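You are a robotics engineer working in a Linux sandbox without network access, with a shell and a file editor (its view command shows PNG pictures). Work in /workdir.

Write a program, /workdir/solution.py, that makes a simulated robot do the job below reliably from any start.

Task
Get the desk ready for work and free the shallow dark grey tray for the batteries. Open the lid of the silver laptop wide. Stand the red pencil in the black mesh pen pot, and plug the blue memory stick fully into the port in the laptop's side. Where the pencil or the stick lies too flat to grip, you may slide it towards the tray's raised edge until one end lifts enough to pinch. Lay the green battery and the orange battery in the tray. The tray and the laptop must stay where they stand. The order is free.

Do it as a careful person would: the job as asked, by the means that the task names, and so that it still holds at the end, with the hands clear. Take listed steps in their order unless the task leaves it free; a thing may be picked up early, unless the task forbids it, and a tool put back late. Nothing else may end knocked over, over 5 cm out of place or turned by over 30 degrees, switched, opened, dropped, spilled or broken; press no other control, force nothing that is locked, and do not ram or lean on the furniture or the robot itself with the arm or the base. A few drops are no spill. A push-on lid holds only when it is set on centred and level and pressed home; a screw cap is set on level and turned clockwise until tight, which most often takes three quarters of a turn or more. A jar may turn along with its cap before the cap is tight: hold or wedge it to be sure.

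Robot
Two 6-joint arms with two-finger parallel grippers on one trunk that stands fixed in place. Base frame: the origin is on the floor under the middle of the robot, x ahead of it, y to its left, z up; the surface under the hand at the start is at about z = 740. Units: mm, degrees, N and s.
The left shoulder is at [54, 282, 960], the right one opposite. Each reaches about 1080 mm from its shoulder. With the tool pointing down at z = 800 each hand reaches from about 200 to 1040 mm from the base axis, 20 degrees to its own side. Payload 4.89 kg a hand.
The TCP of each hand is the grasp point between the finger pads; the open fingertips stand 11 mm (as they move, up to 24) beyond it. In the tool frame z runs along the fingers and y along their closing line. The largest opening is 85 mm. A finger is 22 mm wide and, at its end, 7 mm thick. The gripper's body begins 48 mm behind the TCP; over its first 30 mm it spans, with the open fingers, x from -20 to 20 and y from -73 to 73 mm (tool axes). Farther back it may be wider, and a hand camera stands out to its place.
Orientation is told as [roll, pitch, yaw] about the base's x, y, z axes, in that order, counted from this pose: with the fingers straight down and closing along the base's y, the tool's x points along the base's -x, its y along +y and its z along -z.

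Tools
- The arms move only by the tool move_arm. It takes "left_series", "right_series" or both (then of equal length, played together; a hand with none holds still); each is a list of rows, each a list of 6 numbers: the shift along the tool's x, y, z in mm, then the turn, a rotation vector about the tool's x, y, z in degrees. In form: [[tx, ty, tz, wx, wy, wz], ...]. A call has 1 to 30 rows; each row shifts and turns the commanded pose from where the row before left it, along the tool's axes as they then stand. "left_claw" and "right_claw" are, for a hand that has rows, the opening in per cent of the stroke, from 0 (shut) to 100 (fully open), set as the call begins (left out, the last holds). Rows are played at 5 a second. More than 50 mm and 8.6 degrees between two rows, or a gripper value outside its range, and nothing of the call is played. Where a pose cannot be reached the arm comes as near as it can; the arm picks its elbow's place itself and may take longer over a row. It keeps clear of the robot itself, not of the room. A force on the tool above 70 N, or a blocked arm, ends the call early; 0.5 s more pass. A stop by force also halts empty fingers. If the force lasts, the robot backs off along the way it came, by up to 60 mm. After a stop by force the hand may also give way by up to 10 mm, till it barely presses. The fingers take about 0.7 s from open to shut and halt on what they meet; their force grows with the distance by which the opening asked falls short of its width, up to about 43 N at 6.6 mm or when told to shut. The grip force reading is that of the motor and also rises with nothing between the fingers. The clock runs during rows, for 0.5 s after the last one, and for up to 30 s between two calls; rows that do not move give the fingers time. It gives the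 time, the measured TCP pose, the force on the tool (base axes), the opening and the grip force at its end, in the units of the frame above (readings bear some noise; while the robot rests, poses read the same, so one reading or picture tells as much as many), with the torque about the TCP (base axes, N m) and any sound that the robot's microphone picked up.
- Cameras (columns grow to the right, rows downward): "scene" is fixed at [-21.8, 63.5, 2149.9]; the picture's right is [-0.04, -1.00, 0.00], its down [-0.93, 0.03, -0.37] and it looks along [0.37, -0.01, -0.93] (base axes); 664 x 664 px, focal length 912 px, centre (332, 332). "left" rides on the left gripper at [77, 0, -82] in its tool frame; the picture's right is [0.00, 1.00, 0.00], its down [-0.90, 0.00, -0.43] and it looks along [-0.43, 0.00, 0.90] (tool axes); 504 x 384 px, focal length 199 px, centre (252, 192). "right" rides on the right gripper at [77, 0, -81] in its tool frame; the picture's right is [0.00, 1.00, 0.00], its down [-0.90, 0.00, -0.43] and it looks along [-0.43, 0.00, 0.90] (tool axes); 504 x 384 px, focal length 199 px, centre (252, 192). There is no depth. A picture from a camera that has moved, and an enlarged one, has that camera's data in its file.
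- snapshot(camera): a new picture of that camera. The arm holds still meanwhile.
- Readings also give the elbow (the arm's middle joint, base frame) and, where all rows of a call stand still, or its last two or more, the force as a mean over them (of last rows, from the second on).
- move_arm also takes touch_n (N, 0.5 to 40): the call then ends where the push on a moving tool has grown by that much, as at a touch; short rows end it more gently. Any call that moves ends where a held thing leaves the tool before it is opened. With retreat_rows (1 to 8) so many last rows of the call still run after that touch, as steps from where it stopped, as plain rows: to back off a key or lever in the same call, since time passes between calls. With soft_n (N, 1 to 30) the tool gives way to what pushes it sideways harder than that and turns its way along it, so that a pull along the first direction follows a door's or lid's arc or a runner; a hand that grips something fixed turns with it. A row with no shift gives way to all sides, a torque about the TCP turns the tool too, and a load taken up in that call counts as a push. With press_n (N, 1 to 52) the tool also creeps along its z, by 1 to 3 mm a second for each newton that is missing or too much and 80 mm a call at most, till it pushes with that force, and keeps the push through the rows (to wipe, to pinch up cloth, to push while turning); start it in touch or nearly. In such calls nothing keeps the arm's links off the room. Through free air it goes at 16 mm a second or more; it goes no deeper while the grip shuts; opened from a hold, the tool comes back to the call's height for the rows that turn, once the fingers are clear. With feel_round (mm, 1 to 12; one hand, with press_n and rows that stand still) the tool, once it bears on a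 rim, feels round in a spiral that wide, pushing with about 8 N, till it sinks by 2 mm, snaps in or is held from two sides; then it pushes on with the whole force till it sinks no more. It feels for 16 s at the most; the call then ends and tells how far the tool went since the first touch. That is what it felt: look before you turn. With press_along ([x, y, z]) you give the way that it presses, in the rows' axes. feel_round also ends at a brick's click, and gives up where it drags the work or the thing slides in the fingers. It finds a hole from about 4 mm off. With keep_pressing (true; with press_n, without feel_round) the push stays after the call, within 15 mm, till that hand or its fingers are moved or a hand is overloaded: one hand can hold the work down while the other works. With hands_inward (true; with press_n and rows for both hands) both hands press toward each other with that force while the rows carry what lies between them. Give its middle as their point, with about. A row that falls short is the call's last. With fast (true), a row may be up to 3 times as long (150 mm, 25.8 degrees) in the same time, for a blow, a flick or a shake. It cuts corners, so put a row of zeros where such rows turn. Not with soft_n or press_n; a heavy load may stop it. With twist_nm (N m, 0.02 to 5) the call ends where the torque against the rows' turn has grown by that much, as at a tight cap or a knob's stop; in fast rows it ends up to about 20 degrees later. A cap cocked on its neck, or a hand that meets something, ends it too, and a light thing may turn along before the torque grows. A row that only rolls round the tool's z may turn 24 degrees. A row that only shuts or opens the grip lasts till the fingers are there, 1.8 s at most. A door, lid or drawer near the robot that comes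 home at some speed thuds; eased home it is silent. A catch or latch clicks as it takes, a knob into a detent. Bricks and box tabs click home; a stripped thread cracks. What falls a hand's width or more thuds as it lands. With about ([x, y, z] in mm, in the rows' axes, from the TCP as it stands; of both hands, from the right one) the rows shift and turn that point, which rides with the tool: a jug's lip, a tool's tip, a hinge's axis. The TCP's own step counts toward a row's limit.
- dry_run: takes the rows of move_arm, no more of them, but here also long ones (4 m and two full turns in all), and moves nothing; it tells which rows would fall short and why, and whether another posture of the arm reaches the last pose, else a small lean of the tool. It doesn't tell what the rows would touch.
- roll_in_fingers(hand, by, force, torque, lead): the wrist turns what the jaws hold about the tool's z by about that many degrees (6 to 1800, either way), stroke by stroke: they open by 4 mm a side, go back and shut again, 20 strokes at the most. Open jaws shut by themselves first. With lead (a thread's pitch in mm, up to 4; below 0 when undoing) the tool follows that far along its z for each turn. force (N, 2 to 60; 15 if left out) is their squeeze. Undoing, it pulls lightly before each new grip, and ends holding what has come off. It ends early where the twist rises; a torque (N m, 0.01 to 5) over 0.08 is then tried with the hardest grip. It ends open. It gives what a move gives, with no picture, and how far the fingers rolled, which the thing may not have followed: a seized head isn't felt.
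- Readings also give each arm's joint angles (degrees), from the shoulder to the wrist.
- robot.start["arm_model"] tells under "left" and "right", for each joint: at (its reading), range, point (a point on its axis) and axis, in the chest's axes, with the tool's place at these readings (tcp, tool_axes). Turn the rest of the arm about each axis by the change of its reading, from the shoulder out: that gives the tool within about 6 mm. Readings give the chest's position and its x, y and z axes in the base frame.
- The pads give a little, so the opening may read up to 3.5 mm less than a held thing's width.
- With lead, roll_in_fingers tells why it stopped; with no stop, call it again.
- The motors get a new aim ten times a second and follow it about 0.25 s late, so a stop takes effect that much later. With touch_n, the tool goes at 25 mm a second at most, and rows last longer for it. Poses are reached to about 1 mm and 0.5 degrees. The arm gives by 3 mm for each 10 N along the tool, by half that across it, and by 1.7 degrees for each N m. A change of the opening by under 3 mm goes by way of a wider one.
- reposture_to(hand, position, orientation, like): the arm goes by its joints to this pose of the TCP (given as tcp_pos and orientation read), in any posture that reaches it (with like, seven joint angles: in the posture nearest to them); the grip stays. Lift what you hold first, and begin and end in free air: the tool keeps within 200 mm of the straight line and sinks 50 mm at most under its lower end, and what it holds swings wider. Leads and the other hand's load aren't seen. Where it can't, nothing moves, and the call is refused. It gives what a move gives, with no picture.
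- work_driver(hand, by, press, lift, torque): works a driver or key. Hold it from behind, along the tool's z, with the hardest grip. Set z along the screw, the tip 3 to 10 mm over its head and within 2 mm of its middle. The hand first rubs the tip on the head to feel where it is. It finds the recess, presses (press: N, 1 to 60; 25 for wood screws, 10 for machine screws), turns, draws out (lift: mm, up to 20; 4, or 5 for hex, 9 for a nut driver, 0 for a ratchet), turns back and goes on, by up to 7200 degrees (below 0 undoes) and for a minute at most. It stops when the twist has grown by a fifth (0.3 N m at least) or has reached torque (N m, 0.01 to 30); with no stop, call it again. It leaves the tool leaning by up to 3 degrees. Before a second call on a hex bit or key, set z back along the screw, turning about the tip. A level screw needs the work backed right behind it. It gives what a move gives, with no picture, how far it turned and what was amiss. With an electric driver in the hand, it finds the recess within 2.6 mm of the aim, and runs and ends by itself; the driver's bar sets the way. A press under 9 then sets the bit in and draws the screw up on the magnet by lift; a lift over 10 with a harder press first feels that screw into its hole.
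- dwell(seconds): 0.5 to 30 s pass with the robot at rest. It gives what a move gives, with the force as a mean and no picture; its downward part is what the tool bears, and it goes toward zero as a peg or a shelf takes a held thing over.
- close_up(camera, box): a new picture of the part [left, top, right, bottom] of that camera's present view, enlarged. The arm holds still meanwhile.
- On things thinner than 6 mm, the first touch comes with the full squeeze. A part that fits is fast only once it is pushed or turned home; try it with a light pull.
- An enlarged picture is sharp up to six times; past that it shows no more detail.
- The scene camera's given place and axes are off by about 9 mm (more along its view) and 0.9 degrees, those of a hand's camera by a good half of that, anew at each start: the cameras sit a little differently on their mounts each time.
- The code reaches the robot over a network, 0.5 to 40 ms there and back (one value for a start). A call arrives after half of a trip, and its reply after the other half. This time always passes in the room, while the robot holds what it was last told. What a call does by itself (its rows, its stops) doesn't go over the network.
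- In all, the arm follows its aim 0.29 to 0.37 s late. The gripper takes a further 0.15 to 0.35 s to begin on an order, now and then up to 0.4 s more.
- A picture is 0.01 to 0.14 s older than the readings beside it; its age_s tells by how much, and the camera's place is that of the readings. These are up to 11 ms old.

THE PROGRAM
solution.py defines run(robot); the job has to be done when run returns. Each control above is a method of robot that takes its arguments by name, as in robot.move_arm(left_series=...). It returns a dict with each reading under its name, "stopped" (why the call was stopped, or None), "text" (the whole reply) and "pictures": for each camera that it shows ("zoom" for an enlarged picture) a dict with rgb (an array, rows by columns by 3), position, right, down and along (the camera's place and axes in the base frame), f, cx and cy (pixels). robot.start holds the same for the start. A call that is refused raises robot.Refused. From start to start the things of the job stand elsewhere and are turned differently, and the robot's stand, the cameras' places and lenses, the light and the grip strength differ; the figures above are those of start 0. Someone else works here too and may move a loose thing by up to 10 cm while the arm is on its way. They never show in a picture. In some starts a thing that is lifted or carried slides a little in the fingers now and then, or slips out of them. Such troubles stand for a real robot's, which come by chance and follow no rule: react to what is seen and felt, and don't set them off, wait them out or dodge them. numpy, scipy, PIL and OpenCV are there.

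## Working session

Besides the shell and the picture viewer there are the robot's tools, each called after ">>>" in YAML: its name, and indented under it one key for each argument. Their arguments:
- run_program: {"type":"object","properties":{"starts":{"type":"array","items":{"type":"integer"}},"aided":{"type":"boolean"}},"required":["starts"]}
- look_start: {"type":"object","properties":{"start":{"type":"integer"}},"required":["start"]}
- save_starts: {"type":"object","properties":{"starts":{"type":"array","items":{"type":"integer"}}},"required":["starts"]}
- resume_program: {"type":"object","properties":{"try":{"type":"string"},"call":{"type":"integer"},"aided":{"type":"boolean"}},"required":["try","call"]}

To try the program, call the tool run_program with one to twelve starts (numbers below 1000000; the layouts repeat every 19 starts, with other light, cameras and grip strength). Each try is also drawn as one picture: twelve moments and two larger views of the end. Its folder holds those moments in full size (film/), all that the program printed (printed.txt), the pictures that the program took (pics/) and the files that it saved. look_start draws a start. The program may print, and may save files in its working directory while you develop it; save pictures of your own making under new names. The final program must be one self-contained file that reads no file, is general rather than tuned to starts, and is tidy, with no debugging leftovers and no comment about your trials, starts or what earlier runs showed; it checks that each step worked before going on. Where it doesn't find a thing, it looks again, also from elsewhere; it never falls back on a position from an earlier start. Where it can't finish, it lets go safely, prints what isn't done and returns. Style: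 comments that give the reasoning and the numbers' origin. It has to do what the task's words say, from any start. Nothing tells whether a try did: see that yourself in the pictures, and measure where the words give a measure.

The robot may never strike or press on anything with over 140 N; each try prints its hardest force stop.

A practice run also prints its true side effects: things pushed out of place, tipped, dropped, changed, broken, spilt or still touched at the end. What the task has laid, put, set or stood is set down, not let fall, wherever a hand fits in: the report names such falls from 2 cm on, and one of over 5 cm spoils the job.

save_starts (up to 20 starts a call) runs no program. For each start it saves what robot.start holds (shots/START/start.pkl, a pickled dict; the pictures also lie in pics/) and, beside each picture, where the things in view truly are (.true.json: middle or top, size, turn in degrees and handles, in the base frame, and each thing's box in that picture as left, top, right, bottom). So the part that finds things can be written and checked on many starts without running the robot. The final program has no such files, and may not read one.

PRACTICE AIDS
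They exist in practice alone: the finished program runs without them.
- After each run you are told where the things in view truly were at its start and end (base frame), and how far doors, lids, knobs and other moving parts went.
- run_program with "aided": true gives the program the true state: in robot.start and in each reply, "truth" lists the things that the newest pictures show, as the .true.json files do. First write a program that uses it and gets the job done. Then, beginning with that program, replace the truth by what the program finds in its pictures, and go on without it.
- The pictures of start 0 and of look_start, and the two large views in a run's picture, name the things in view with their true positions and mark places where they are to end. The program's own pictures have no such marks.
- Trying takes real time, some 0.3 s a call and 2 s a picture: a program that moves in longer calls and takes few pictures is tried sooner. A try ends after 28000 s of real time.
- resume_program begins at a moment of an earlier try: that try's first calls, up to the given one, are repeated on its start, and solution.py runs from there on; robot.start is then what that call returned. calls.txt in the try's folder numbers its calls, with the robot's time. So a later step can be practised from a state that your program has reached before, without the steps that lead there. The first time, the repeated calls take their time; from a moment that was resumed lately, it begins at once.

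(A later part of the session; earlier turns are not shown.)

```bash
cd /workdir; sed -n 298,338p dev/p6_work.py; cat dev/p1_core.py
```

```text
        self.check_hold(arm)

    def lay(self, arm, beds, room):
        """Lower the held bar onto the best of the beds till it touches, and let go."""
        scene, kind = self.scene, arm.holds
        opening = arm.opening + 10
        pose = choose_bed(scene, arm, kind, arm.held, opening, beds, room)
        self.travel(arm, backed(pose, 25))
        bed = compose(pose, arm.held)
        self.note_held(arm)              # it may have slid on the way
        pose = compose(bed, inverse(arm.held))
        arm.go(backed(pose, 25))
        if self.feel(arm, pose, pose.R[:, 2], before=14, beyond=9) is None:
            raise Trouble(f"the {kind.name} touched nothing where it should lie")
        arm.holds = None
        scene.bars[kind] = bed
        arm.grip(opening)
        arm.go(backed(arm.aim, 50))

    def drag(self, arm, pose, shift):
        """Lay the shut fingertips on a thing and draw it along; they hold better than the desk."""
        arm.go(backed(pose, 30))
        if self.feel(arm, pose, -UP, before=9, beyond=4) is None:
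            raise Trouble("the fingertips touched nothing")
        arm.go(shifted(arm.aim, shift), step=3, press=5.0)
        arm.go(backed(arm.aim, 30))

    def recover(self, arm):
        """After trouble: draw back, and lay what is held on the desk."""
        if arm.opening < SHUT:
            arm.holds = None
        if arm.aim.p[2] < DESK + 60:
            arm.go(shifted(arm.aim, UP * 40))
        if arm.holds:
            near = arm.pose.p if arm.holds is not STICK else self.scene.origin.p + [0, 120, 0]
            self.lay(arm, desk_beds(self.scene, arm.holds, np.array([*near[:2], DESK])), 45.0)

    def let_go(self, arm):
        """The last resort: straight down till the thing bears on something, and open."""
        if arm.holds:
            arm.move([at_height(arm.aim, DESK)], step=5, touch=TOUCH)
"""Ready the desk: open the laptop, plug in the stick, lay the batteries in the
tray and stand the pencil in the pot.

Everything is found with the two hand cameras, which first calibrate
themselves on the tray. Grips and set-downs are chosen by testing a
model of the hand against what was seen. Each job is a loop of look, act and
look again, so a thing that was moved or has slipped is simply fetched anew.
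Units: mm, degrees, N; base frame unless said otherwise.
"""
from collections import namedtuple
from copy import copy

import cv2
import numpy as np
from scipy.ndimage import median_filter
from scipy.optimize import least_squares
from scipy.spatial import KDTree
from scipy.spatial.transform import Rotation

DESK = 740.0                      # from the robot's description
UP = np.array([0.0, 0.0, 1.0])


class Trouble(Exception):
    """A step did not work; its text says what was seen or felt."""


class NoRoom(Trouble):
    """The fingers fit on no side of a thing."""


# ---------------------------------------------------------------- geometry

Pose = namedtuple("Pose", "p R")  # R's columns are the tool's x, y and z


def unit(v):
    return np.asarray(v, float) / np.linalg.norm(v)


def heading(angle):
    """The level unit vector at this angle from the base's x."""
    a = np.radians(angle)
    return np.array([np.cos(a), np.sin(a), 0.0])


def bearing(v):
    return float(np.degrees(np.arctan2(v[1], v[0])))


def turn(axis, angle):
    return Rotation.from_rotvec(unit(axis) * np.radians(angle)).as_matrix()


def axes(roll=0.0, pitch=0.0, yaw=0.0):
    """Tool axes for an orientation as the robot reads it."""
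    euler = Rotation.from_euler("xyz", [roll, pitch, yaw], degrees=True)
    return euler.as_matrix() @ np.diag([-1.0, 1.0, -1.0])


def pointing(z, x):
    """Tool axes with the fingers along z and the camera on the side of x."""
    z = unit(z)
    x = unit(x - z * (x @ z))
    return np.column_stack([x, np.cross(z, x), z])


def shifted(pose, by):
    return Pose(pose.p + by, pose.R)


def at_height(pose, z):
    return Pose(np.array([pose.p[0], pose.p[1], z]), pose.R)


def tip_reach(opening):
    """How far the fingertips stand beyond the TCP.

    Each finger swings on a 57 mm link, which gives the described 11 mm when
    open and 24 mm when nearly shut.
    """
    return np.sqrt(57.0 ** 2 - (opening / 2 - 6.0) ** 2) - 33.0


# --------------------------------------------------------------------- arms

# Link sizes, read off robot.start["arm_model"].
UPPER_ARM, FOREARM, WRIST_OUT, WRIST_ON, WRIST_TO_TCP = 425.0, 392.0, 134.0, 100.0, 242.0
STROKE = 85.0
CAMERA_AT = np.array([77.0, 0.0, -81.7])   # tool frame, as described

Posture = namedtuple("Posture", "roll margin joints")


class Arm:
    """One arm: absolute poses in, rows of move_arm out; and its camera."""

    def __init__(self, robot, side):
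        self.robot, self.side = robot, side
        sign = 1.0 if side == "left" else -1.0
        self.base = np.array([60.0, 420.0 * sign, 960.0])
        self.offset = -WRIST_OUT * sign          # the wrist lies inward of the arm
        self.mount = np.zeros(6)                 # camera error, see mount_error()
        self.holds, self.held = None, None       # a Kind, and its pose in the tool frame
        self.read(robot.start)
        self.aim = self.pose                     # the commanded pose, as far as known

    def read(self, reply):
        self.text = reply["text"]
        self.stopped = reply["stopped"]
        self.pose = Pose(np.array(reply[self.side + "_tcp_pos"], float),
                         axes(*reply[self.side + "_orientation"]))
        self.opening = reply[self.side + "_grip_width"]
        self.force = np.array(reply[self.side + "_wrist_force"], float)

    def wrist(self, p, z):
        """The wrist's middle, the arm plane's normal and the last but one joint's axis."""
        middle = p - WRIST_TO_TCP * z
        out = middle - self.base
        slant = np.arcsin(np.clip(self.offset / np.hypot(out[0], out[1]), -1, 1))
        normal = heading(bearing(out) - np.degrees(slant) + 90)
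        return middle, normal, unit(np.cross(z, normal))

    def posture(self, pose):
        """The last joint's angle, the room left to any limit, and the joints' places.

        The margin counts 1 for ample room and falls below 0 where the arm
        would be folded, stretched, at the last joint's stop (175 degrees) or
        near the straight wrist, where it swings wildly.
        """
        x, _, z = pose.R.T
        middle, normal, axis = self.wrist(pose.p, z)
        roll = np.degrees(np.arctan2(np.cross(axis, -x) @ z, axis @ -x))
        bend = middle - WRIST_ON * axis
        forearm_end = bend - self.offset * normal
        line = forearm_end - self.base
        span = np.linalg.norm(line)
        along = (UPPER_ARM ** 2 - FOREARM ** 2 + span ** 2) / (2 * span)
        rise = np.sqrt(max(UPPER_ARM ** 2 - along ** 2, 0.0))
        elbow = self.base + (line * along + np.cross(line, normal) * rise) / span
        ahead = line @ np.cross(normal, UP)
        margin = min((168 - abs(roll)) / 25, (ahead - 130) / 80, (795 - span) / 50,
                     (0.9 - abs(z @ normal)) / 0.2, 1.0)
        return Posture(roll, margin, np.array([middle, bend, forearm_end, elbow]))

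    def swing(self, start, end):
        """Poses along a straight line on which the last joint turns evenly.

        The shortest turn between two orientations may lead through that
        joint's stop; this way never does.
        """
        rolls = self.posture(start).roll, self.posture(end).roll
        tilt = np.degrees(np.arccos(np.clip(start.R[:, 2] @ end.R[:, 2], -1, 1)))
        count = int(max(np.linalg.norm(end.p - start.p) / 45,
                        np.hypot(rolls[1] - rolls[0], tilt) / 7.5)) + 1
        poses = []
        for t in np.arange(1, count) / count:
            p = start.p + t * (end.p - start.p)
            z = unit(start.R[:, 2] + t * (end.R[:, 2] - start.R[:, 2]))
            back = turn(z, rolls[0] + t * (rolls[1] - rolls[0])) @ self.wrist(p, z)[2]
            poses.append(Pose(p, pointing(z, -back)))
        return poses + [end]

    def rows(self, poses, step=48.0):
        """Rows that lead through the poses, each with the pose it ends at."""
        (p, R), rows = self.aim, []
        for goal in poses:
            spin = Rotation.from_matrix(R.T @ goal.R).as_rotvec()
            count = int(max(np.linalg.norm(goal.p - p) / step,
                            np.degrees(np.linalg.norm(spin)) / 8.4)) + 1
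            shift, spin = (goal.p - p) / count, spin / count
            for _ in range(count):
                row = [float(v) for v in (*(R.T @ shift), *np.degrees(spin))]
                p, R = p + shift, R @ Rotation.from_rotvec(spin).as_matrix()
                rows.append((row, Pose(p, R)))
        return rows

    def move(self, poses, opening=None, step=48.0, rest=1, touch=None, press=None):
        """Go through the poses; False if the robot ended the move early.

        The arm lags by a third of a second, so rows at rest let it arrive
        before the reading, or the next picture, is taken.
        """
        rows = self.rows(poses, step)
        last = rows[-1][1] if rows else self.aim
        rows += [([0.0] * 6, last)] * (0 if touch else rest)
        options = {name: value for name, value in (("touch_n", touch), ("press_n", press)) if value}
        if opening is not None:
            options[self.side + "_claw"] = float(np.clip(100 * opening / STROKE, 0, 100))
        for first in range(0, len(rows), 30):
            part = rows[first:first + 30]
            self.read(self.robot.move_arm(
                **{self.side + "_series": [row for row, _ in part]}, **options))
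            short = "out of reach" in self.text
            self.aim = self.pose if short or self.stopped or press else part[-1][1]
            if short:
                raise Trouble(f"the {self.side} arm could not reach a pose")
            if self.stopped:
                return False
        return True

    def go(self, *poses, **options):
        """A move through free air, which nothing should stop."""
        if not self.move(poses, **options):
            raise Trouble(f"the {self.side} arm was stopped: {self.stopped}")

    def settle(self, pose, within=(0.5, 0.5, 0.5)):
        """Poses are reached to 1 mm only, by chance; try till the readings are near enough."""
        for leniency in np.linspace(1.0, 2.2, 7):
            self.go(pose, rest=2)
            if (np.abs(self.pose.p - pose.p) <= leniency * np.array(within)).all():
                break
            self.aim = self.pose

    def grip(self, opening):
        """Set the fingers and wait for them: up to 0.75 s to begin, 0.7 s to go."""
        self.move([], opening=opening, rest=5)

    def view(self, picture):
        """The camera's place is tied to the TCP reading, which is what moves are aimed by."""
        return View(picture, self.pose.p + self.pose.R @ CAMERA_AT, self.mount)

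    def look(self, point=None, zoom=1.0):
        """A picture, enlarged about a point if one is given."""
        if point is None:
            return self.view(self.robot.snapshot(camera=self.side)["pictures"][self.side])
        seen = (self.pose.R.T @ (point - self.pose.p) - CAMERA_AT) @ CAMERA_AXES
        seen = (seen - self.mount[:3]) @ Rotation.from_rotvec(self.mount[3:], True).as_matrix()
        half = HALF_PICTURE / zoom
        middle = np.clip(HALF_PICTURE + FOCAL * seen[:2] / seen[2], half, 2 * HALF_PICTURE - half)
        return self.view(self.close_up(*(middle - half), *(middle + half)))

    def close_up(self, *box):
        box = [float(v) for v in np.clip(box, 0, np.tile(2 * HALF_PICTURE, 2))]
        return self.robot.close_up(camera=self.side, box=box)["pictures"]["zoom"]

    def panorama(self):
        """The part of the view that the fingers leave free, at twice the detail."""
        halves = [self.close_up(left, 24, left + 252, 216) for left in (0, 252)]
        return self.view(dict(halves[0], rgb=np.hstack([half["rgb"] for half in halves])))


# ----------------------------------------------------------------- pictures

# The hand cameras, as described: picture axes in the tool frame, lens, size.
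CAMERA_AXES = np.array([[0.0, 1.0, 0.0], [-0.9026, 0.0, -0.4305], [-0.4305, 0.0, 0.9026]]).T
FOCAL, HALF_PICTURE = 199.1, np.array([252.0, 192.0])


class View:
    """A picture and where it was taken from."""

    def __init__(self, picture, position, mount):
        self.rgb = np.asarray(picture["rgb"], np.float32)
        self.focal = picture["f"]
        self.centre = np.array([picture["cx"], picture["cy"]]) - 0.5
        self.given = Pose(np.asarray(position, float),
                          np.column_stack([picture[k] for k in ("right", "down", "along")]))
        self.correct(mount)

    def correct(self, mount):
        """Shift (mm) and turn (degrees) the camera in its own axes."""
        self.p = self.given.p + self.given.R @ mount[:3]
        self.R = self.given.R @ Rotation.from_rotvec(mount[3:], True).as_matrix()
        return self

    def pixels(self, points):
        seen = (points - self.p) @ self.R
        return self.centre + self.focal * seen[..., :2] / np.maximum(seen[..., 2:], 1.0)

    def on_level(self, pixels, z):
        """Where the rays through these pixels meet the level z."""
        rays = ((pixels - self.centre) / self.focal) @ self.R[:, :2].T + self.R[:, 2]
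        return self.p + rays * (z - self.p[2]) / rays[..., 2:]

    def shows(self, points, beside_fingers=False):
        """Which points are in the picture and not behind the open fingers or the palm."""
        pixels = self.pixels(points)
        inside = ((pixels > 0) & (pixels < np.array(self.rgb.shape[1::-1]) - 1)).all(-1)
        if beside_fingers:
            return inside
        across, down = np.moveaxis((pixels - self.centre) / self.focal, -1, 0)
        return inside & ((down < 0.12) | ((np.abs(across) < 0.27) & (down < 0.6)))

    def sample(self, image, points):
        """The image's values at the points (any shape of array)."""
        pixels = self.pixels(points).astype(np.float32)
        grid = pixels.reshape(-1, *pixels.shape[-2:])
        values = cv2.remap(image, grid[..., 0], grid[..., 1], cv2.INTER_LINEAR,
                           borderMode=cv2.BORDER_REPLICATE)
        return values.reshape(pixels.shape[:-1] + image.shape[2:])


def around(centre, reach, step):
    """Ticks along x and along y; reach is one number, or one for each."""
    return [np.arange(middle - half, middle + half + step / 2, step)
            for middle, half in zip(centre, np.broadcast_to(reach, 2))]


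def level_grid(centre, half, step, z):
    """A rectangle of points at the level z; columns run along x, rows along y."""
    x, y = np.meshgrid(*around(centre, half, step))
    return np.stack([x, y, np.full_like(x, z)], -1)


def blur(image, sigma):
    return cv2.GaussianBlur(image, (0, 0), sigma)


def warmth(logs):
    """A colour measure in which shade and grain cancel: wood has 0.7, grey things 0 to 0.3."""
    return (logs[..., 0] + logs[..., 1]) / 2 - logs[..., 2]


def mount_error(sightings):
    """The camera's shift and turn that make all views agree on one mark.

    sightings: pairs of a view and the mark's place as that view shows it. A
    mark is found to 0.5 mm; the described errors serve as priors.
    """
    pixels = [view.pixels(mark) for view, mark in sightings]

    def misfit(errors):
        seen = np.array([copy(view).correct(errors).on_level(pixel, mark[2])
                         for (view, mark), pixel in zip(sightings, pixels)])
        return np.append((seen - seen.mean(0)) / 0.5, errors / [4, 4, 10, 0.5, 0.5, 0.5])

    return least_squares(misfit, np.zeros(6), loss="soft_l1").x
```

```bash
cd /workdir; cat dev/p5_scene.py
```

```text
# ------------------------------------------------------------ keeping clear

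def compose(a, b):
    """The pose b, which is given in the frame a, in the frame that a is given in."""
    return Pose(a.p + a.R @ b.p, a.R @ b.R)


def inverse(pose):
    return Pose(-pose.R.T @ pose.p, pose.R.T)


def backed(pose, distance):
    """The tool's pose drawn back along the fingers."""
    return shifted(pose, -distance * pose.R[:, 2])


def hand_balls(opening, closing=0.0):
    """Balls (x, y, z, radius) in the tool frame that cover the hand.

    The pads are exact, to fit between things, and take in the way that each is
    to close by, lest it catch a thin wall as well. The rest has 4 mm to spare.
    """
    tip, gap = tip_reach(opening), opening / 2
    layers = np.linspace(gap - closing, gap + 7, 4 + int(np.ceil(closing / 2.5)))
    pad = lattice(np.linspace(-11, 11, 5), layers, tip - np.array([0, 6, 13]), [0])
    linkage = np.array([[11, gap + 7, tip - 18, 2], [13, gap + 32, tip - 46, 4],
                        [20, 68, -62, 4], [20, 68, -88, 4], [20, 10, -48, 4]])
    edge = np.vstack([np.linspace(a, b, 5) for a, b in zip(linkage, linkage[1:])])
    half = np.vstack([pad, edge, edge * [0, 1, 1, 1], edge * [-1, 1, 1, 1]])
    body = [[0, 0, z, 45] for z in (-112, -145, -180)]
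    camera = [[83, 0, -95, 33], [50, 0, -112, 28]]
    return np.vstack([half, half * [1, -1, 1, 1], body, camera])


def bar_balls(kind, pose):
    """Balls along a bar's axis; the stick's reach as far as its plug."""
    radius = kind.width / 2
    ends = np.array([-1, 1]) * (kind.length / 2 - radius) + [0, PLUG * (kind is STICK)]
    axis = pose.p + np.linspace(*ends, int(kind.length / 6))[:, None] * pose.R[:, 0]
    return np.column_stack([axis, np.full(len(axis), radius)])


def box(frame, middle, size):
    """A function that gives the distance of points from a box in that frame."""
    def distance(points):
        out = np.abs((points - frame.p) @ frame.R - middle) - np.array(size) / 2
        return np.linalg.norm(np.maximum(out, 0), axis=-1) + np.minimum(out.max(-1), 0)
    return distance


class Scene:
    """Where things were last seen, and how near the hand would come to them."""

    def __init__(self):
        self.tray = self.foot = self.pot = self.laptop = None
        self.origin = None         # where the tray was first seen; the desk is told from there
        self.lids = [0.0]          # the angles that the lid may stand at; one, once it is seen
        self.bars = {}             # Kind: Pose, for those that lie somewhere
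        self.clutter = None        # a KDTree of what lies near the port
        self.pencil_stands = False

    def ground(self, point):
        """The level that a thing at this place lies on."""
        for frame, size, top in ((self.tray, TRAY, TRAY_FLOOR), (self.laptop, LAPTOP, LAPTOP[2])):
            if (np.abs((point - frame.p) @ frame.R)[:2] < size[:2] / 2).all():
                return DESK + top
        return DESK

    def on_laptop(self, point):
        return self.ground(point) > DESK + TRAY_FLOOR

    def on_desk(self, point, margin):
        """The bare desk reaches from 120 mm before the origin to 200 mm behind it."""
        return margin - 120 < ((point - self.origin.p) @ self.foot.R)[0] < 200 - margin

    def tray_in_place(self):
        """Pictures agree on its place to 2 mm; a finger on its floor shifts it by a few more."""
        return self.origin is None or np.linalg.norm(self.tray.p - self.origin.p) < 8

    def lies_in_tray(self, kind):
        """Whether both ends are inside the walls, give or take the 2 mm that pictures err by."""
        if kind not in self.bars:
            return False
        bar = compose(inverse(self.tray), self.bars[kind])
        reach = np.abs(bar.p[:2]) + kind.length / 2 * np.abs(bar.R[:2, 0])
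        return bool((reach < TRAY[:2] / 2 - TRAY_WALL + 2).all())

    def pot_distance(self, points):
        """A pencil that stands in the pot makes it 70 mm higher and 35 mm wider all round."""
        out = points - self.pot.p
        across = np.hypot(out[..., 0], out[..., 1]) - POT_RADIUS - 35 * self.pencil_stands
        above = out[..., 2] - POT_HEIGHT - 70 * self.pencil_stands
        return (np.hypot(np.maximum(across, 0), np.maximum(above, 0))
                + np.minimum(np.maximum(across, above), 0))

    def monitor_distance(self, points):
        """The screen, 940 mm wide, hangs 105 mm above the desk. Its middle is 88 mm
        behind the foot's edge and its ends curve forward by 58 mm."""
        x, y, z = np.moveaxis((points - self.foot.p) @ self.foot.R, -1, 0)
        return np.max([88 - 58 * (y / 470) ** 2 - x, 105 - z, np.abs(y) - 480], 0)

    def clutter_distance(self, points):
        """It is taken as 10 mm high, and 1.5 mm wider than it looks."""
        return np.hypot(self.clutter.query(points[..., :2])[0],
                        np.maximum(points[..., 2] - DESK - 10, 0)) - 1.5

    def solids(self, without=()):
        """Distance functions of all that is in the way; what a thing lies on is left out."""
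        solids = [box(self.origin, [0, -700, 35], [900, 440, 70])]   # mouse and other gear
        for axis in (0, 1):
            whole = np.array([*TRAY[:2], TRAY_RIM])
            wall = np.where(np.arange(3) == axis, TRAY_WALL, whole)
            solids += [box(self.tray, (side * (whole - wall) + UP * whole) / 2, wall)
                       for side in (-1, 1)]
        solids += [box(pose, [0, 0, 0], [kind.length, kind.width, kind.height])
                   for kind, pose in self.bars.items() if kind not in without]
        if self.foot is not None:
            solids += [self.monitor_distance, box(self.foot, [110, 0, 3], [220, FOOT_WIDTH, 6])]
        if self.pot is not None:
            solids.append(self.pot_distance)
        if self.clutter is not None:
            solids.append(self.clutter_distance)
        if self.laptop is not None:
            for angle in self.lids:
                hinge = compose(self.laptop, Pose(HINGE, turn([0, 1, 0], angle)))
                solids.append(box(hinge, [-LID_LENGTH / 2, 0, 2], [LID_LENGTH, LAPTOP[1], 10]))
            if "laptop" not in without:
                solids.append(box(self.laptop, UP * LAPTOP[2] / 2, LAPTOP))
        return solids

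    def clearance(self, arm, poses, balls, without=()):
        """The least gap between the arm at these poses and anything else."""
        points, radii = [], np.concatenate([balls[:, 3], np.full(6, 60.0)])
        for pose in poses:
            joints = arm.posture(pose).joints
            forearm = np.linspace(joints[2], joints[3], 4)
            points.append(np.vstack([pose.p + balls[:, :3] @ pose.R.T, joints[:2], forearm]))
        points = np.array(points)
        bulky = radii > 20
        gaps = [(solid(points) - radii).min() for solid in self.solids(without)]
        return min(*gaps, (points[:, bulky, 2] - radii[bulky] - DESK).min())


def rating(scene, arm, poses, balls, enough, without=()):
    """The clearance along the poses, less a toll where the arm nears its limits."""
    margin = min(arm.posture(pose).margin for pose in poses)
    if margin < 0:
        return -50.0 + margin
    return min(scene.clearance(arm, poses, balls, without), enough) - 6 * max(0.6 - margin, 0)


def route(scene, arm, goal, balls, without=()):
    """Poses that lead up, across and down to the goal, as low as is safe.

    Low is better because a thing may slip. Where the straight way across is
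    barred, it bends to the desk's front, clear of the lid and the monitor, or
    outward, where the arm is less folded.
    """
    start = arm.aim
    enough = min(20.0, scene.clearance(arm, [start, goal], balls, without))
    needed = min(rating(scene, arm, [start, goal], balls, enough, without), enough - 2) - 1
    # A bar held off its middle may tip in the fingers, and then hangs that much lower.
    hang = abs(arm.held.p @ arm.held.R[:, 0]) if arm.holds else 0.0
    tried = []
    for level in DESK + np.array([60 + hang, 100 + hang, 160, 240, 340, 440]):
        up, down = (at_height(pose, max(level, pose.p[2])) for pose in (start, goal))
        across = arm.swing(up, down)
        middle = across[len(across) // 2]
        bends = [shifted(middle, [scene.origin.p[0] + x - middle.p[0], 0, 0])
                 for x in (-40, 60, 140)]
        for way in [across] + [arm.swing(up, bend) + arm.swing(bend, down) for bend in bends]:
            poses = arm.swing(start, up) + way + arm.swing(down, goal)
            tried.append((rating(scene, arm, poses, balls, enough, without), poses))
            if tried[-1][0] >= needed:
                return poses
    best, poses = max(tried, key=lambda one: one[0])
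    if best < min(needed, 0):
        raise Trouble(f"no free way for the {arm.side} arm")
    return poses


# ---------------------------------------------------- grips and set-downs

HOVER = 130.0     # from here the camera has a whole thing in view above the fingertips
ENTRY = 125.0     # drawn out this far, the pencil's end is 20 mm above the pot
RELEASE, RETREAT = 30.0, 50.0     # the opening that frees the standing pencil, and the way back

# pose: the tool's, with the pads just off the ground; width: the thing's between the pads.
Grip = namedtuple("Grip", "pose width opening")


def grip_at(kind, bar, off, spin, tilt, spare):
    """A grip that far off the bar's middle, with the camera turned from its
    metal end by spin, and the hand tilted about the line on which it closes."""
    width, free = (kind.length, bar.R[:, 1]) if spin % 180 else (kind.width, bar.R[:, 0])
    level = pointing(-UP, bar.R @ heading(spin))
    R = turn(level[:, 1], tilt) @ level
    # Tilted pads meet the thing near their lower corner, which is kept 1 mm up.
    slope = R[2, 0]
    tips = (bar.p + off * free + 12 * slope * level[:, 0]
            + UP * (1.0 - kind.height / 2 + 11 * abs(slope)))
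    return Grip(Pose(tips - tip_reach(width) * R[:, 2], R), width, width + 2 * spare)


def grip_choices(kind):
    """Ways to grip, as (off, spin, tilt, spare), each with how much it is disliked."""
    tilts = (0, -15, 15, -30, 30)
    if kind is STICK:
        # Behind the middle, so the plug can go in; with the camera behind, to see the port.
        # Any other grip serves only to lay the stick where there is more room.
        return [((off, spin, tilt, spare), abs(tilt) / 10 + (6 - spare) / 2
                 + 6 * ((off, spin, tilt) != (-6, 180, 0)))
                for off in (-6, 8) for spin in (180, 0) for tilt in tilts for spare in (6, 4)]
    if kind is PENCIL:
        # Near one end and not pointing at it, for the hand to stay above the pot.
        # Any other grip serves only to lay the pencil where there is more room.
        def awkward(off, spin, tilt):
            return abs(off) < 40 or off * tilt * (-1 if spin else 1) > 0
        return [((off, spin, tilt, spare), abs(abs(off) - 54) / 15 + abs(tilt) / 8
                 + (7 - spare) / 2 + 5 * awkward(off, spin, tilt))
                for off in (0, -22, 22, -44, 44, -54, 54, -64, 64, -72, 72)
                for spin in (0, 180) for tilt in tilts for spare in (7, 4)]
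    by_sides = [((off, spin, tilt, spare), abs(off) / 4 + abs(tilt) / 12 + (8 - spare) / 2)
                for off in (0, -9, 9, -18, 18) for spin in (0, 180)
                for tilt in tilts for spare in (8, 5)]
    # A pad is wider than a battery: beside a wall it fits only off the middle.
    by_ends = [((off, spin, tilt, 7), 3.5 + abs(off) / 3 + abs(tilt) / 8)
               for off in (0, -7, 7) for spin in (90, 270) for tilt in tilts]
    return by_sides + by_ends


def best_of(options, room, enough, worth):
    """Of (option, dislike) pairs, the one that best weighs room against dislike.

    Each mm that the room falls short of enough costs so much. Options with no
    room at all are out; None if that leaves none.
    """
    best, cost = None, np.inf
    for option, dislike in sorted(options, key=lambda one: one[1]):
        if dislike >= cost:
            break
        gap = room(option)
        if gap >= 0 and dislike + worth * (enough - gap) < cost:
            best, cost = option, dislike + worth * (enough - gap)
    return best


def turning(arm, pose):
    """A slight dislike, so that of equal poses the one nearest to the hand's is taken."""
    return (3 - np.trace(arm.aim.R.T @ pose.R)) / 8


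def choose_grip(scene, arm, kind):
    """The most comfortable grip that leaves room round the hand on the way down."""
    bar, enough = scene.bars[kind], 8.0
    without = [kind, "laptop"] if scene.on_laptop(bar.p) else [kind]
    grips = [(grip_at(kind, bar, *way), dislike) for way, dislike in grip_choices(kind)]

    def room(grip):
        poses = [backed(grip.pose, distance) for distance in (0, 12, 30, 60, 95, HOVER)]
        balls = hand_balls(grip.opening, closing=(grip.opening - grip.width) / 2 - 2)
        return rating(scene, arm, poses, balls, enough, without)

    grip = best_of([(grip, dislike + turning(arm, grip.pose)) for grip, dislike in grips],
                   room, enough, worth=2)
    if grip is None:
        raise NoRoom(f"no room to grip the {kind.name}")
    return grip


def choose_bed(scene, arm, kind, held, opening, beds, enough):
    """Of the beds, given as (bar's pose, dislike), the tool's pose for the best one."""
    balls = np.vstack([hand_balls(opening), bar_balls(kind, held)])
    poses = [(compose(bed, inverse(held)), dislike) for bed, dislike in beds]

    def room(pose):
        return rating(scene, arm, [backed(pose, by) for by in (0, 15, 40, 80)], balls, enough)

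    pose = best_of([(pose, dislike + turning(arm, pose)) for pose, dislike in poses],
                   room, enough, worth=2)
    if pose is None:
        raise Trouble(f"no room to lay the {kind.name} down")
    return pose


def tray_beds(scene, kind):
    """Places in the tray; those off its middle are liked, to leave room for one more."""
    level = TRAY_FLOOR + kind.height / 2
    return [(compose(scene.tray, Pose(np.array([x, y, level]), turn(UP, yaw))),
             (56 - abs(x) - abs(y)) / 12)
            for x, y, yaw in lattice(*around((0, 0), (16, 40), 8), [0, 90, 180, 270])]


def desk_beds(scene, kind, near):
    """Places on the bare desk; the nearer the better."""
    beds = []
    for x, y, yaw in lattice(*around(near, 120, 30), np.arange(0, 360, 45)):
        point = np.array([x, y, DESK + kind.height / 2])
        if scene.on_desk(point, kind.length / 2 + 20) and scene.ground(point) == DESK:
            beds.append((Pose(point, turn(UP, yaw)), np.linalg.norm(point - near) / 30))
    return beds


def choose_slide(scene):
    """The shift that brings the hemmed-in stick to where it has most room, past nothing."""
    balls, solids = bar_balls(STICK, scene.bars[STICK]), scene.solids([STICK])

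    def room(shift):
        way = balls[:, :3] + np.linspace(0, 1, 8)[:, None, None] * shift
        gaps = np.min([solid(way) for solid in solids], (0, 2)) - STICK.width / 2
        free = gaps.min() > min(gaps[0], 0) - 1 and scene.on_desk(way[-1, 0], 40)
        return gaps[-1] if free else -np.inf

    shift = max((length * heading(angle) for length in (15, 25, 35)
                 for angle in range(0, 360, 15)), key=room)
    if room(shift) < 5:
        raise Trouble("the stick can be neither gripped nor slid free")
    return shift


def choose_stand(scene, arm, held):
    """The tool's pose with the pencil on the pot's floor, and the way out along the pencil.

    The longer end goes down. Leaning the pencil away from the hand keeps the
    wrist high; floor and rim are then passed equally far from the middle.
    """
    enough, spare = 8.0, 4.0       # the pot's place is known to 4 mm
    top_end = -np.copysign(1, held.p @ held.R[:, 0])        # +1: the metal end is uppermost
    options = []
    for azimuth, lean in lattice(np.arange(-180, 180, 10), [15, 20, 25]):
        away, slope = heading(azimuth), np.radians(lean)
        out = np.cos(slope) * UP + np.sin(slope) * away
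        foot = scene.pot.p + POT_FLOOR * UP - away * np.tan(slope) * (POT_HEIGHT - POT_FLOOR) / 2
        pencil = Pose(foot + out * PENCIL.length / 2, pointing(np.cos(slope) * -away
                      + np.sin(slope) * UP, top_end * out))
        pose = compose(pencil, inverse(held))
        options.append(((pose, out), abs(lean - 20) / 3 + abs(azimuth - 20) / 90))

    def room(option):
        pose, out = option
        poses = [shifted(pose, out * distance) for distance in (0, 40, 80, ENTRY)]
        poses.append(backed(pose, RETREAT))
        return rating(scene, arm, poses, hand_balls(RELEASE), enough + spare) - spare

    option = best_of(options, room, enough, worth=1)
    if option is None:
        raise Trouble("held like this, the pencil does not reach the pot's floor")
    return option
```

```bash
cd /workdir; cat dev/p3_bars.py dev/p4_outlines.py
```

```text
# ----------------------------------------------------------- finding things

def search(score, guesses, spread, rounds=10):
    """The best of the guesses, improved by trying ever closer about the best few."""
    random = np.random.default_rng(0)
    for shrink in 0.7 ** np.arange(rounds):
        best = guesses[np.argsort(-score(guesses))[:30]]
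        tries = np.repeat(best, 15, axis=0)
        guesses = np.vstack([best, tries + shrink * spread * random.normal(size=tries.shape)])
    found = guesses[np.argsort(-score(guesses))[:10]]
    found = found[(np.abs(found - found[0]) <= spread).all(1)].mean(0)
    return found, float(score(found[None])[0])


def lattice(*ticks):
    """All combinations of the given values, one to a row."""
    return np.stack(np.meshgrid(*ticks, indexing="ij"), -1).reshape(-1, len(ticks))


def placed(points, guesses):
    """Flat points (rows of x, y) as they lie for each guess of x, y and yaw."""
    yaw = np.radians(guesses[:, 2:3])
    x, y = points[..., 0], points[..., 1]
    return np.stack([guesses[:, :1] + x * np.cos(yaw) - y * np.sin(yaw),
                     guesses[:, 1:2] + x * np.sin(yaw) + y * np.cos(yaw)], -1)


def ramp(values, low, high):
    return np.clip((values - low) / (high - low), 0, 1)


def surroundings(values, step):
    """The median over about 60 mm, more than any of the small things covers."""
    coarse = cv2.resize(values, None, fx=step / 4, fy=step / 4, interpolation=cv2.INTER_AREA)
    return cv2.resize(median_filter(coarse, 15, mode="nearest"), values.shape[::-1])


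# The four small things are bars, painted over one stretch and bare metal over
# the next. Stretches count from the bar's middle towards the metal end. All
# sizes in this file were measured in the hand cameras' pictures.
Kind = namedtuple("Kind", "name colour length width height paint metal")
GREEN = Kind("green battery", "green", 50.0, 14.0, 14.0, (-25.0, 17.5), (18.0, 24.0))
ORANGE = Kind("orange battery", "orange", 50.0, 14.0, 14.0, (-25.0, 17.5), (18.0, 24.0))
PENCIL = Kind("pencil", "red", 172.0, 7.5, 7.5, (-73.0, 62.0), (63.0, 76.0))
STICK = Kind("memory stick", "blue", 42.0, 17.0, 7.0, (-21.0, 11.0), (12.0, 20.0))
BARS = (GREEN, ORANGE, PENCIL, STICK)
PLUG = 6.5        # how far the stick's plug stands out of its metal end


def paint_map(logs, colour, step):
    """How surely each place has this colour, from 0 to 1.

    Ratios of the channels don't change with shade or exposure. As logarithms
    of red and blue over green, wood is (0.4, -0.5), the green paint
    (-0.6, -0.55), the blue (-0.55, 0.3), the red (0.9, -0.2) and the orange
    (0.6, -0.9). Orange is so near to wood that it is judged by how much
    warmer it is than the wood round it.
    """
    red, blue = logs[..., 0] - logs[..., 1], logs[..., 2] - logs[..., 1]
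    if colour == "green":
        return ramp(np.minimum(-red, -blue), 0.05, 0.35)
    if colour == "blue":
        return ramp(np.minimum(blue - red, 3 * blue + 0.3), 0.25, 0.65)
    if colour == "red":
        return ramp(np.minimum(red + blue, red - 0.2), 0.1, 0.45)
    warm = warmth(logs)
    usual = np.median(warm[warm > 0.4]) if (warm > 0.4).mean() > 0.2 else 0.7
    wood = surroundings(np.where(warm > 0.4, warm, usual), step)
    return ramp(warm - wood, 0.08, 0.3) * ramp(red, 0.05, 0.2) * ramp(-blue, 0.4, 0.55)


def fit_bar(view, kind, frame, reach, any_way=False):
    """The bar that lies in the frame's x-y plane within reach of its origin.

    It points roughly along the frame's x, unless any way is allowed; that
    needs both ends in view, or the bar may be taken the wrong way round.
    Gives the bar's pose and a score: 1 where the paint fills the template and
    ends at its edge, about 0 where there is no such bar. Lettering and glare
    hide paint, so bright spots inside count for part.
    """
    step = 0.5 if np.max(reach) < 40 else 1.0
    half = np.broadcast_to(reach, 2) + kind.length / 2 + 15
    flat = level_grid((0, 0), half, step, 0.0) @ frame.R.T + frame.p
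    logs = np.log(blur(view.sample(view.rgb, flat), 0.6) + 8)
    shown = view.shows(flat, beside_fingers=True).astype(np.float32)
    paint = paint_map(logs, kind.colour, step) * shown
    shine = ramp(logs[..., 2] - surroundings(logs[..., 2], step), 0.1, 0.5) * shown
    brush = cv2.getStructuringElement(cv2.MORPH_ELLIPSE, (int(10 / step) | 1,) * 2)
    filled = cv2.morphologyEx(paint, cv2.MORPH_CLOSE, brush)
    maps = np.dstack([blur(one, 1.0 / step) for one in
                      (filled, np.maximum(filled, 0.8 * shine), shine * (1 - paint), shown)])

    (tail, head), side = kind.paint, kind.width / 2
    stations, lanes = np.linspace(tail + 1, head - 1, 16), np.linspace(1 - side, side - 1, 5)
    inside = lattice(stations, lanes)
    beside = lattice(stations, [-side - 2, side + 2])
    ends = lattice([tail - 5, tail - 2, head + 2, head + 5], lanes[1:-1])
    caps = lattice([tail + 1, tail + 4, head - 1, head - 4], lanes[1:-1])
    metal = lattice(np.linspace(*kind.metal, 3), lanes[1:-1])

    def read(points, guesses, layer):
        cells = np.rint(np.clip(placed(points, guesses) + half, 0, 2 * half - step) / step)
        return maps[cells[..., 1].astype(int), cells[..., 0].astype(int), layer]

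    def score(guesses):
        seen = np.maximum(read(inside, guesses, 3).mean(1), 0.7)
        painted = read(inside, guesses, 0).reshape(-1, len(stations), len(lanes)).max(2).mean(1)
        body = read(inside, guesses, 1).mean(1) - read(beside, guesses, 0).mean(1)
        length = read(caps, guesses, 0).mean(1) - read(ends, guesses, 0).mean(1)
        shape = 0.6 * body / seen + 0.2 * length + 0.2 * read(metal, guesses, 2).mean(1)
        return shape * ramp(painted / seen, 0.1, 0.7)

    # Only patches of paint about as wide as the bar are worth trying.
    stride = int(3 / step)
    blobs = (blur(filled, side / step) - blur(filled, 3 * side / step))[::stride, ::stride]
    rows, columns = np.unravel_index(np.argsort(-blobs, None)[:400], blobs.shape)
    yaws = np.arange(0, 360, 6) if any_way else np.arange(-24, 25, 6)
    guesses = lattice(np.arange(len(rows)), yaws)
    spots = 3.0 * np.column_stack([columns, rows])[guesses[:, 0]] - half
    guesses = np.column_stack([spots, guesses[:, 1]])
    guesses[:, :2] = placed(np.array([[-(tail + head) / 2, 0.0]]), guesses)[:, 0]
    (x, y, yaw), quality = search(score, guesses, np.array([2.0, 2.0, 3.0]))
    bar = Pose(frame.p + frame.R @ [x, y, 0.0], frame.R @ turn(UP, yaw))
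    if kind.width == kind.height:
        # On a round bar the paint's ends show as arcs, on average pi/4 radii above the axis.
        along, _, above = (view.p - bar.p) @ bar.R
        bar = shifted(bar, bar.R[:, 0] * np.pi / 4 * side * along / above)
    return bar, quality


# The large things are known by their outlines. Sizes are along the thing's own
# x (for all of them roughly away from the robot), y and z.
TRAY = np.array([76.0, 136.0, 8.3])
TRAY_FLOOR, TRAY_RIM, TRAY_WALL = 4.0, 9.0, 3.0      # two levels and a thickness, as felt
POT_RADIUS, POT_HEIGHT, POT_FLOOR = 40.0, 98.0, 5.0
LAPTOP = np.array([248.0, 356.0, 11.5])
HINGE, LID_LENGTH, LID_THICKNESS = np.array([121.3, 0.0, 13.0]), 244.0, 5.0
FOOT_WIDTH = 265.0


def edge_points(corners, count=12):
    """Points along a chain of corners that runs anticlockwise, and the outward normals."""
    corners = np.array(corners, float)
    share = np.linspace(0.08, 0.92, count)[:, None]
    points = np.vstack([a + share * (b - a) for a, b in zip(corners, corners[1:])])
    along = np.repeat([unit(b - a) for a, b in zip(corners, corners[1:])], count, axis=0)
    return points, along[:, ::-1] * [1, -1]


def rectangle(size):
    return np.array([[1, 1], [-1, 1], [-1, -1], [1, -1], [1, 1]]) * np.array(size[:2]) / 2


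def lifted(flat, z):
    return np.concatenate([flat, np.broadcast_to(z, flat.shape[:-1])[..., None]], -1)


class Edges:
    """A view prepared for testing outlines against it."""

    def __init__(self, view):
        self.view = view
        logs = np.log(blur(view.rgb, 0.8) + 8)
        self.layers = np.dstack([warmth(logs), logs[..., 1]])

    def at(self, points):
        """Warmth and brightness at the points; not a number where they are out of view."""
        column, row = np.moveaxis(np.rint(self.view.pixels(points)).astype(int), -1, 0)
        shown = self.view.shows(points)
        values = self.layers[row * shown, column * shown]
        return np.where(shown[..., None], values, np.nan)

    def step(self, locate, outline, gap, on_wood=True, grey=True):
        """How much of an outline has grey within and wood, or just something else, without."""
        points, normals = outline
        total = 0.0
        for distance in (gap / 3, 2 * gap / 3, gap):
            inner, outer = (self.at(locate(points + side * distance * normals)) for side in (-1, 1))
            change = np.clip((outer - inner)[..., 0] / 0.4, -1, 1)
            if not on_wood:
                change = np.maximum(change, ramp(np.abs(inner - outer)[..., 1], 0.05, 0.4))
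            if grey:
                change *= ramp(inner[..., 0], 0.65, 0.4)
            total += np.nan_to_num(change, nan=0.1).mean(-1) / 3
        return total


def fit_flat(edges, outline, z, guesses, gap):
    """The place and yaw of a level outline; first with a wide tolerance, then closely."""
    for tolerance in (gap, 3.0):
        def score(tries):
            return edges.step(lambda flat: lifted(placed(flat, tries), z), outline, tolerance)
        found, quality = search(score, guesses, tolerance * np.array([0.5, 0.5, 0.3]))
        guesses = found[None]
    return Pose(np.array([*found[:2], DESK]), turn(UP, found[2])), quality


def fit_tray(view, centre, reach):
    """From above, its outline is that of the rounded rim."""
    guesses = lattice(*around(centre, reach, 12), np.arange(-90, 90, 15))
    return fit_flat(Edges(view), edge_points(rectangle(TRAY), 6), DESK + TRAY[2], guesses, 12.0)


def fit_foot(view, centre, reach):
    """The middle of the front edge of the monitor's foot; the screen hides the rest."""
    front = np.array([[40, 0.5], [0, 0.5], [0, -0.5], [40, -0.5]]) * [1, FOOT_WIDTH]
    guesses = lattice(*around(centre, reach, 15), np.arange(-15, 16, 5))
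    return fit_flat(Edges(view), edge_points(front, 8), DESK + 3, guesses, 15.0)


def fit_pot(view, centre, reach):
    """The pot shows as its dark floor and, well above that, its thin dark rim."""
    edges = Edges(view)
    ring = np.array([heading(angle)[:2] for angle in range(0, 360, 15)])

    def score(tries):
        floor = edges.step(lambda flat: lifted(flat + tries[:, None], DESK + POT_FLOOR),
                           (POT_RADIUS * ring, ring), 8.0, on_wood=False)
        light = [edges.at(lifted(radius * ring + tries[:, None], DESK + POT_HEIGHT - 2))[..., 1]
                 for radius in POT_RADIUS + np.array([-7, -2.5, -0.5, 4])]
        line = np.minimum(light[0], light[3]) - np.minimum(light[1], light[2])
        return (floor + np.nan_to_num(ramp(line, 0.0, 0.4), nan=0.1).mean(-1)) / 2

    found, quality = search(score, lattice(*around(centre, reach, 4)), np.array([2.0, 2.0]))
    return Pose(np.array([*found, DESK]), np.eye(3)), quality


def on_lid(flat, tries, lift):
    """Points of the lid, given as they lie when it is shut, for tries of x, y, yaw and angle."""
    angle, out = np.radians(tries[:, 3:4]), HINGE[0] - flat[:, 0]
    x = HINGE[0] - out * np.cos(angle) + lift * np.sin(angle)
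    z = DESK + HINGE[2] + out * np.sin(angle) + lift * np.cos(angle)
    return lifted(placed(np.stack(np.broadcast_arrays(x, flat[:, 1]), -1), tries), z)


def fit_laptop(view, guesses, lid_faces_up):
    """The laptop's pose and its lid's angle, by the outlines of lid and base.

    A low lid shows its back and covers most of the base; an open one shows the
    screen and leaves three sides of the base free.
    """
    edges = Edges(view)
    outline = edge_points(rectangle(LAPTOP)[:4])
    for gap in (24.0, 9.0, 3.0):
        def score(tries):
            lid = edges.step(lambda flat: on_lid(flat, tries, LID_THICKNESS),
                             edge_points(rectangle(LAPTOP)) if lid_faces_up else outline,
                             gap, on_wood=False, grey=lid_faces_up)
            base = edges.step(lambda flat: lifted(placed(flat, tries), DESK + LAPTOP[2] / 2),
                              outline, gap)
            both = 0.8 * lid + 0.2 * base if lid_faces_up else 0.5 * lid + 0.5 * base
            return both * (tries[:, 3] > 12)     # lower still, it would just trace the base
        found, quality = search(score, guesses, gap * np.array([0.5, 0.5, 0.2, 0.2]))
        guesses = found[None]
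    return Pose(np.array([*found[:2], DESK]), turn(UP, found[2])), found[3], quality


# The port is in the laptop's left side; in the laptop's own axes.
PORT, SLOT = np.array([41.7, 176.5, 6.2]), np.array([8.6, 3.0])


def fit_port(view, expected):
    """The port's middle: a slot darker than the wall on all four sides of it.

    The expected pose has its x into the port. The slot is sought on its own
    level, where the slanted view makes it 3 mm deep.
    """
    expected = Pose(expected.p, expected.R @ turn(UP, 90))
    light = np.log(blur(view.rgb.mean(-1), 1.5) + 4)
    across = np.linspace(-1, 1, 7)
    half_x, half_y = SLOT / 2
    parts = [lattice(across * (half_x - 0.7), [-0.7, 0, 0.7])]
    for side in (-1, 1):
        parts += [lattice(side * (half_x + np.array([0.5, 1.0, 1.5])), [-0.5, 0, 0.5]),
                  lattice(across * (half_x - 1), side * (half_y + np.array([0.7, 1.4])))]

    def score(tries):
        slot, *walls = (view.sample(light, lifted(part + tries[:, None], 0.0) @ expected.R.T
                                    + expected.p).mean(-1) for part in parts)
        return (np.min(walls, 0) + np.mean(walls, 0)) / 2 - slot

    found, quality = search(score, lattice(*around((0, 0), 8, 0.5)), np.array([0.3, 0.3]))
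    return expected.p + expected.R @ [*found, 0.0], quality


def clutter(view, laptop, stick):
    """Flat points round the stick, left of the laptop, that are not bare wood."""
    grid = level_grid(stick.p, 50, 1.0, DESK + 3)
    warm = warmth(np.log(blur(view.sample(view.rgb, grid), 1.0) + 8))
    beside = ((grid - laptop.p) @ laptop.R)[..., 1] > LAPTOP[1] / 2 + 2
    # The stick itself, with its plug and 2 mm for the slant of the view.
    own = (np.abs((grid - stick.p) @ stick.R - [PLUG / 2, 0, 0])[..., :2]
           < [(STICK.length + PLUG) / 2 + 3, STICK.width / 2 + 2]).all(-1)
    return grid[beside & ~own & (warm < np.median(warm[beside]) - 0.3)][:, :2]


def pencil_in_pot(views, pot):
    """How much red shows along the best line that leans out of the pot.

    Two views must agree on it; in one alone, a pencil that lies behind the pot might pass.
    """
    reds = [paint_map(np.log(blur(view.rgb, 0.6) + 8), "red", 1.0) for view in views]
    painted = np.linspace(0.35, 0.85, 12)[:, None]

    def score(tries):
        inner = POT_RADIUS - 4
        foot, rim = (part / np.maximum(np.linalg.norm(part, axis=1, keepdims=True) / inner, 1)
                     for part in (tries[:, :2], tries[:, 2:]))
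        foot, rim = lifted(foot, POT_FLOOR), lifted(rim, POT_HEIGHT)
        axis = (rim - foot) / np.linalg.norm(rim - foot, axis=1, keepdims=True)
        points = pot.p + foot[:, None] + PENCIL.length * painted * axis[:, None]
        return np.sort([(view.sample(red, points) * view.shows(points)).mean(-1)
                        for view, red in zip(views, reds)], 0)[-2]

    ticks = np.linspace(-36, 36, 13)
    return search(score, lattice(ticks, ticks, ticks, ticks), np.full(4, 3.0), rounds=6)[1]
```

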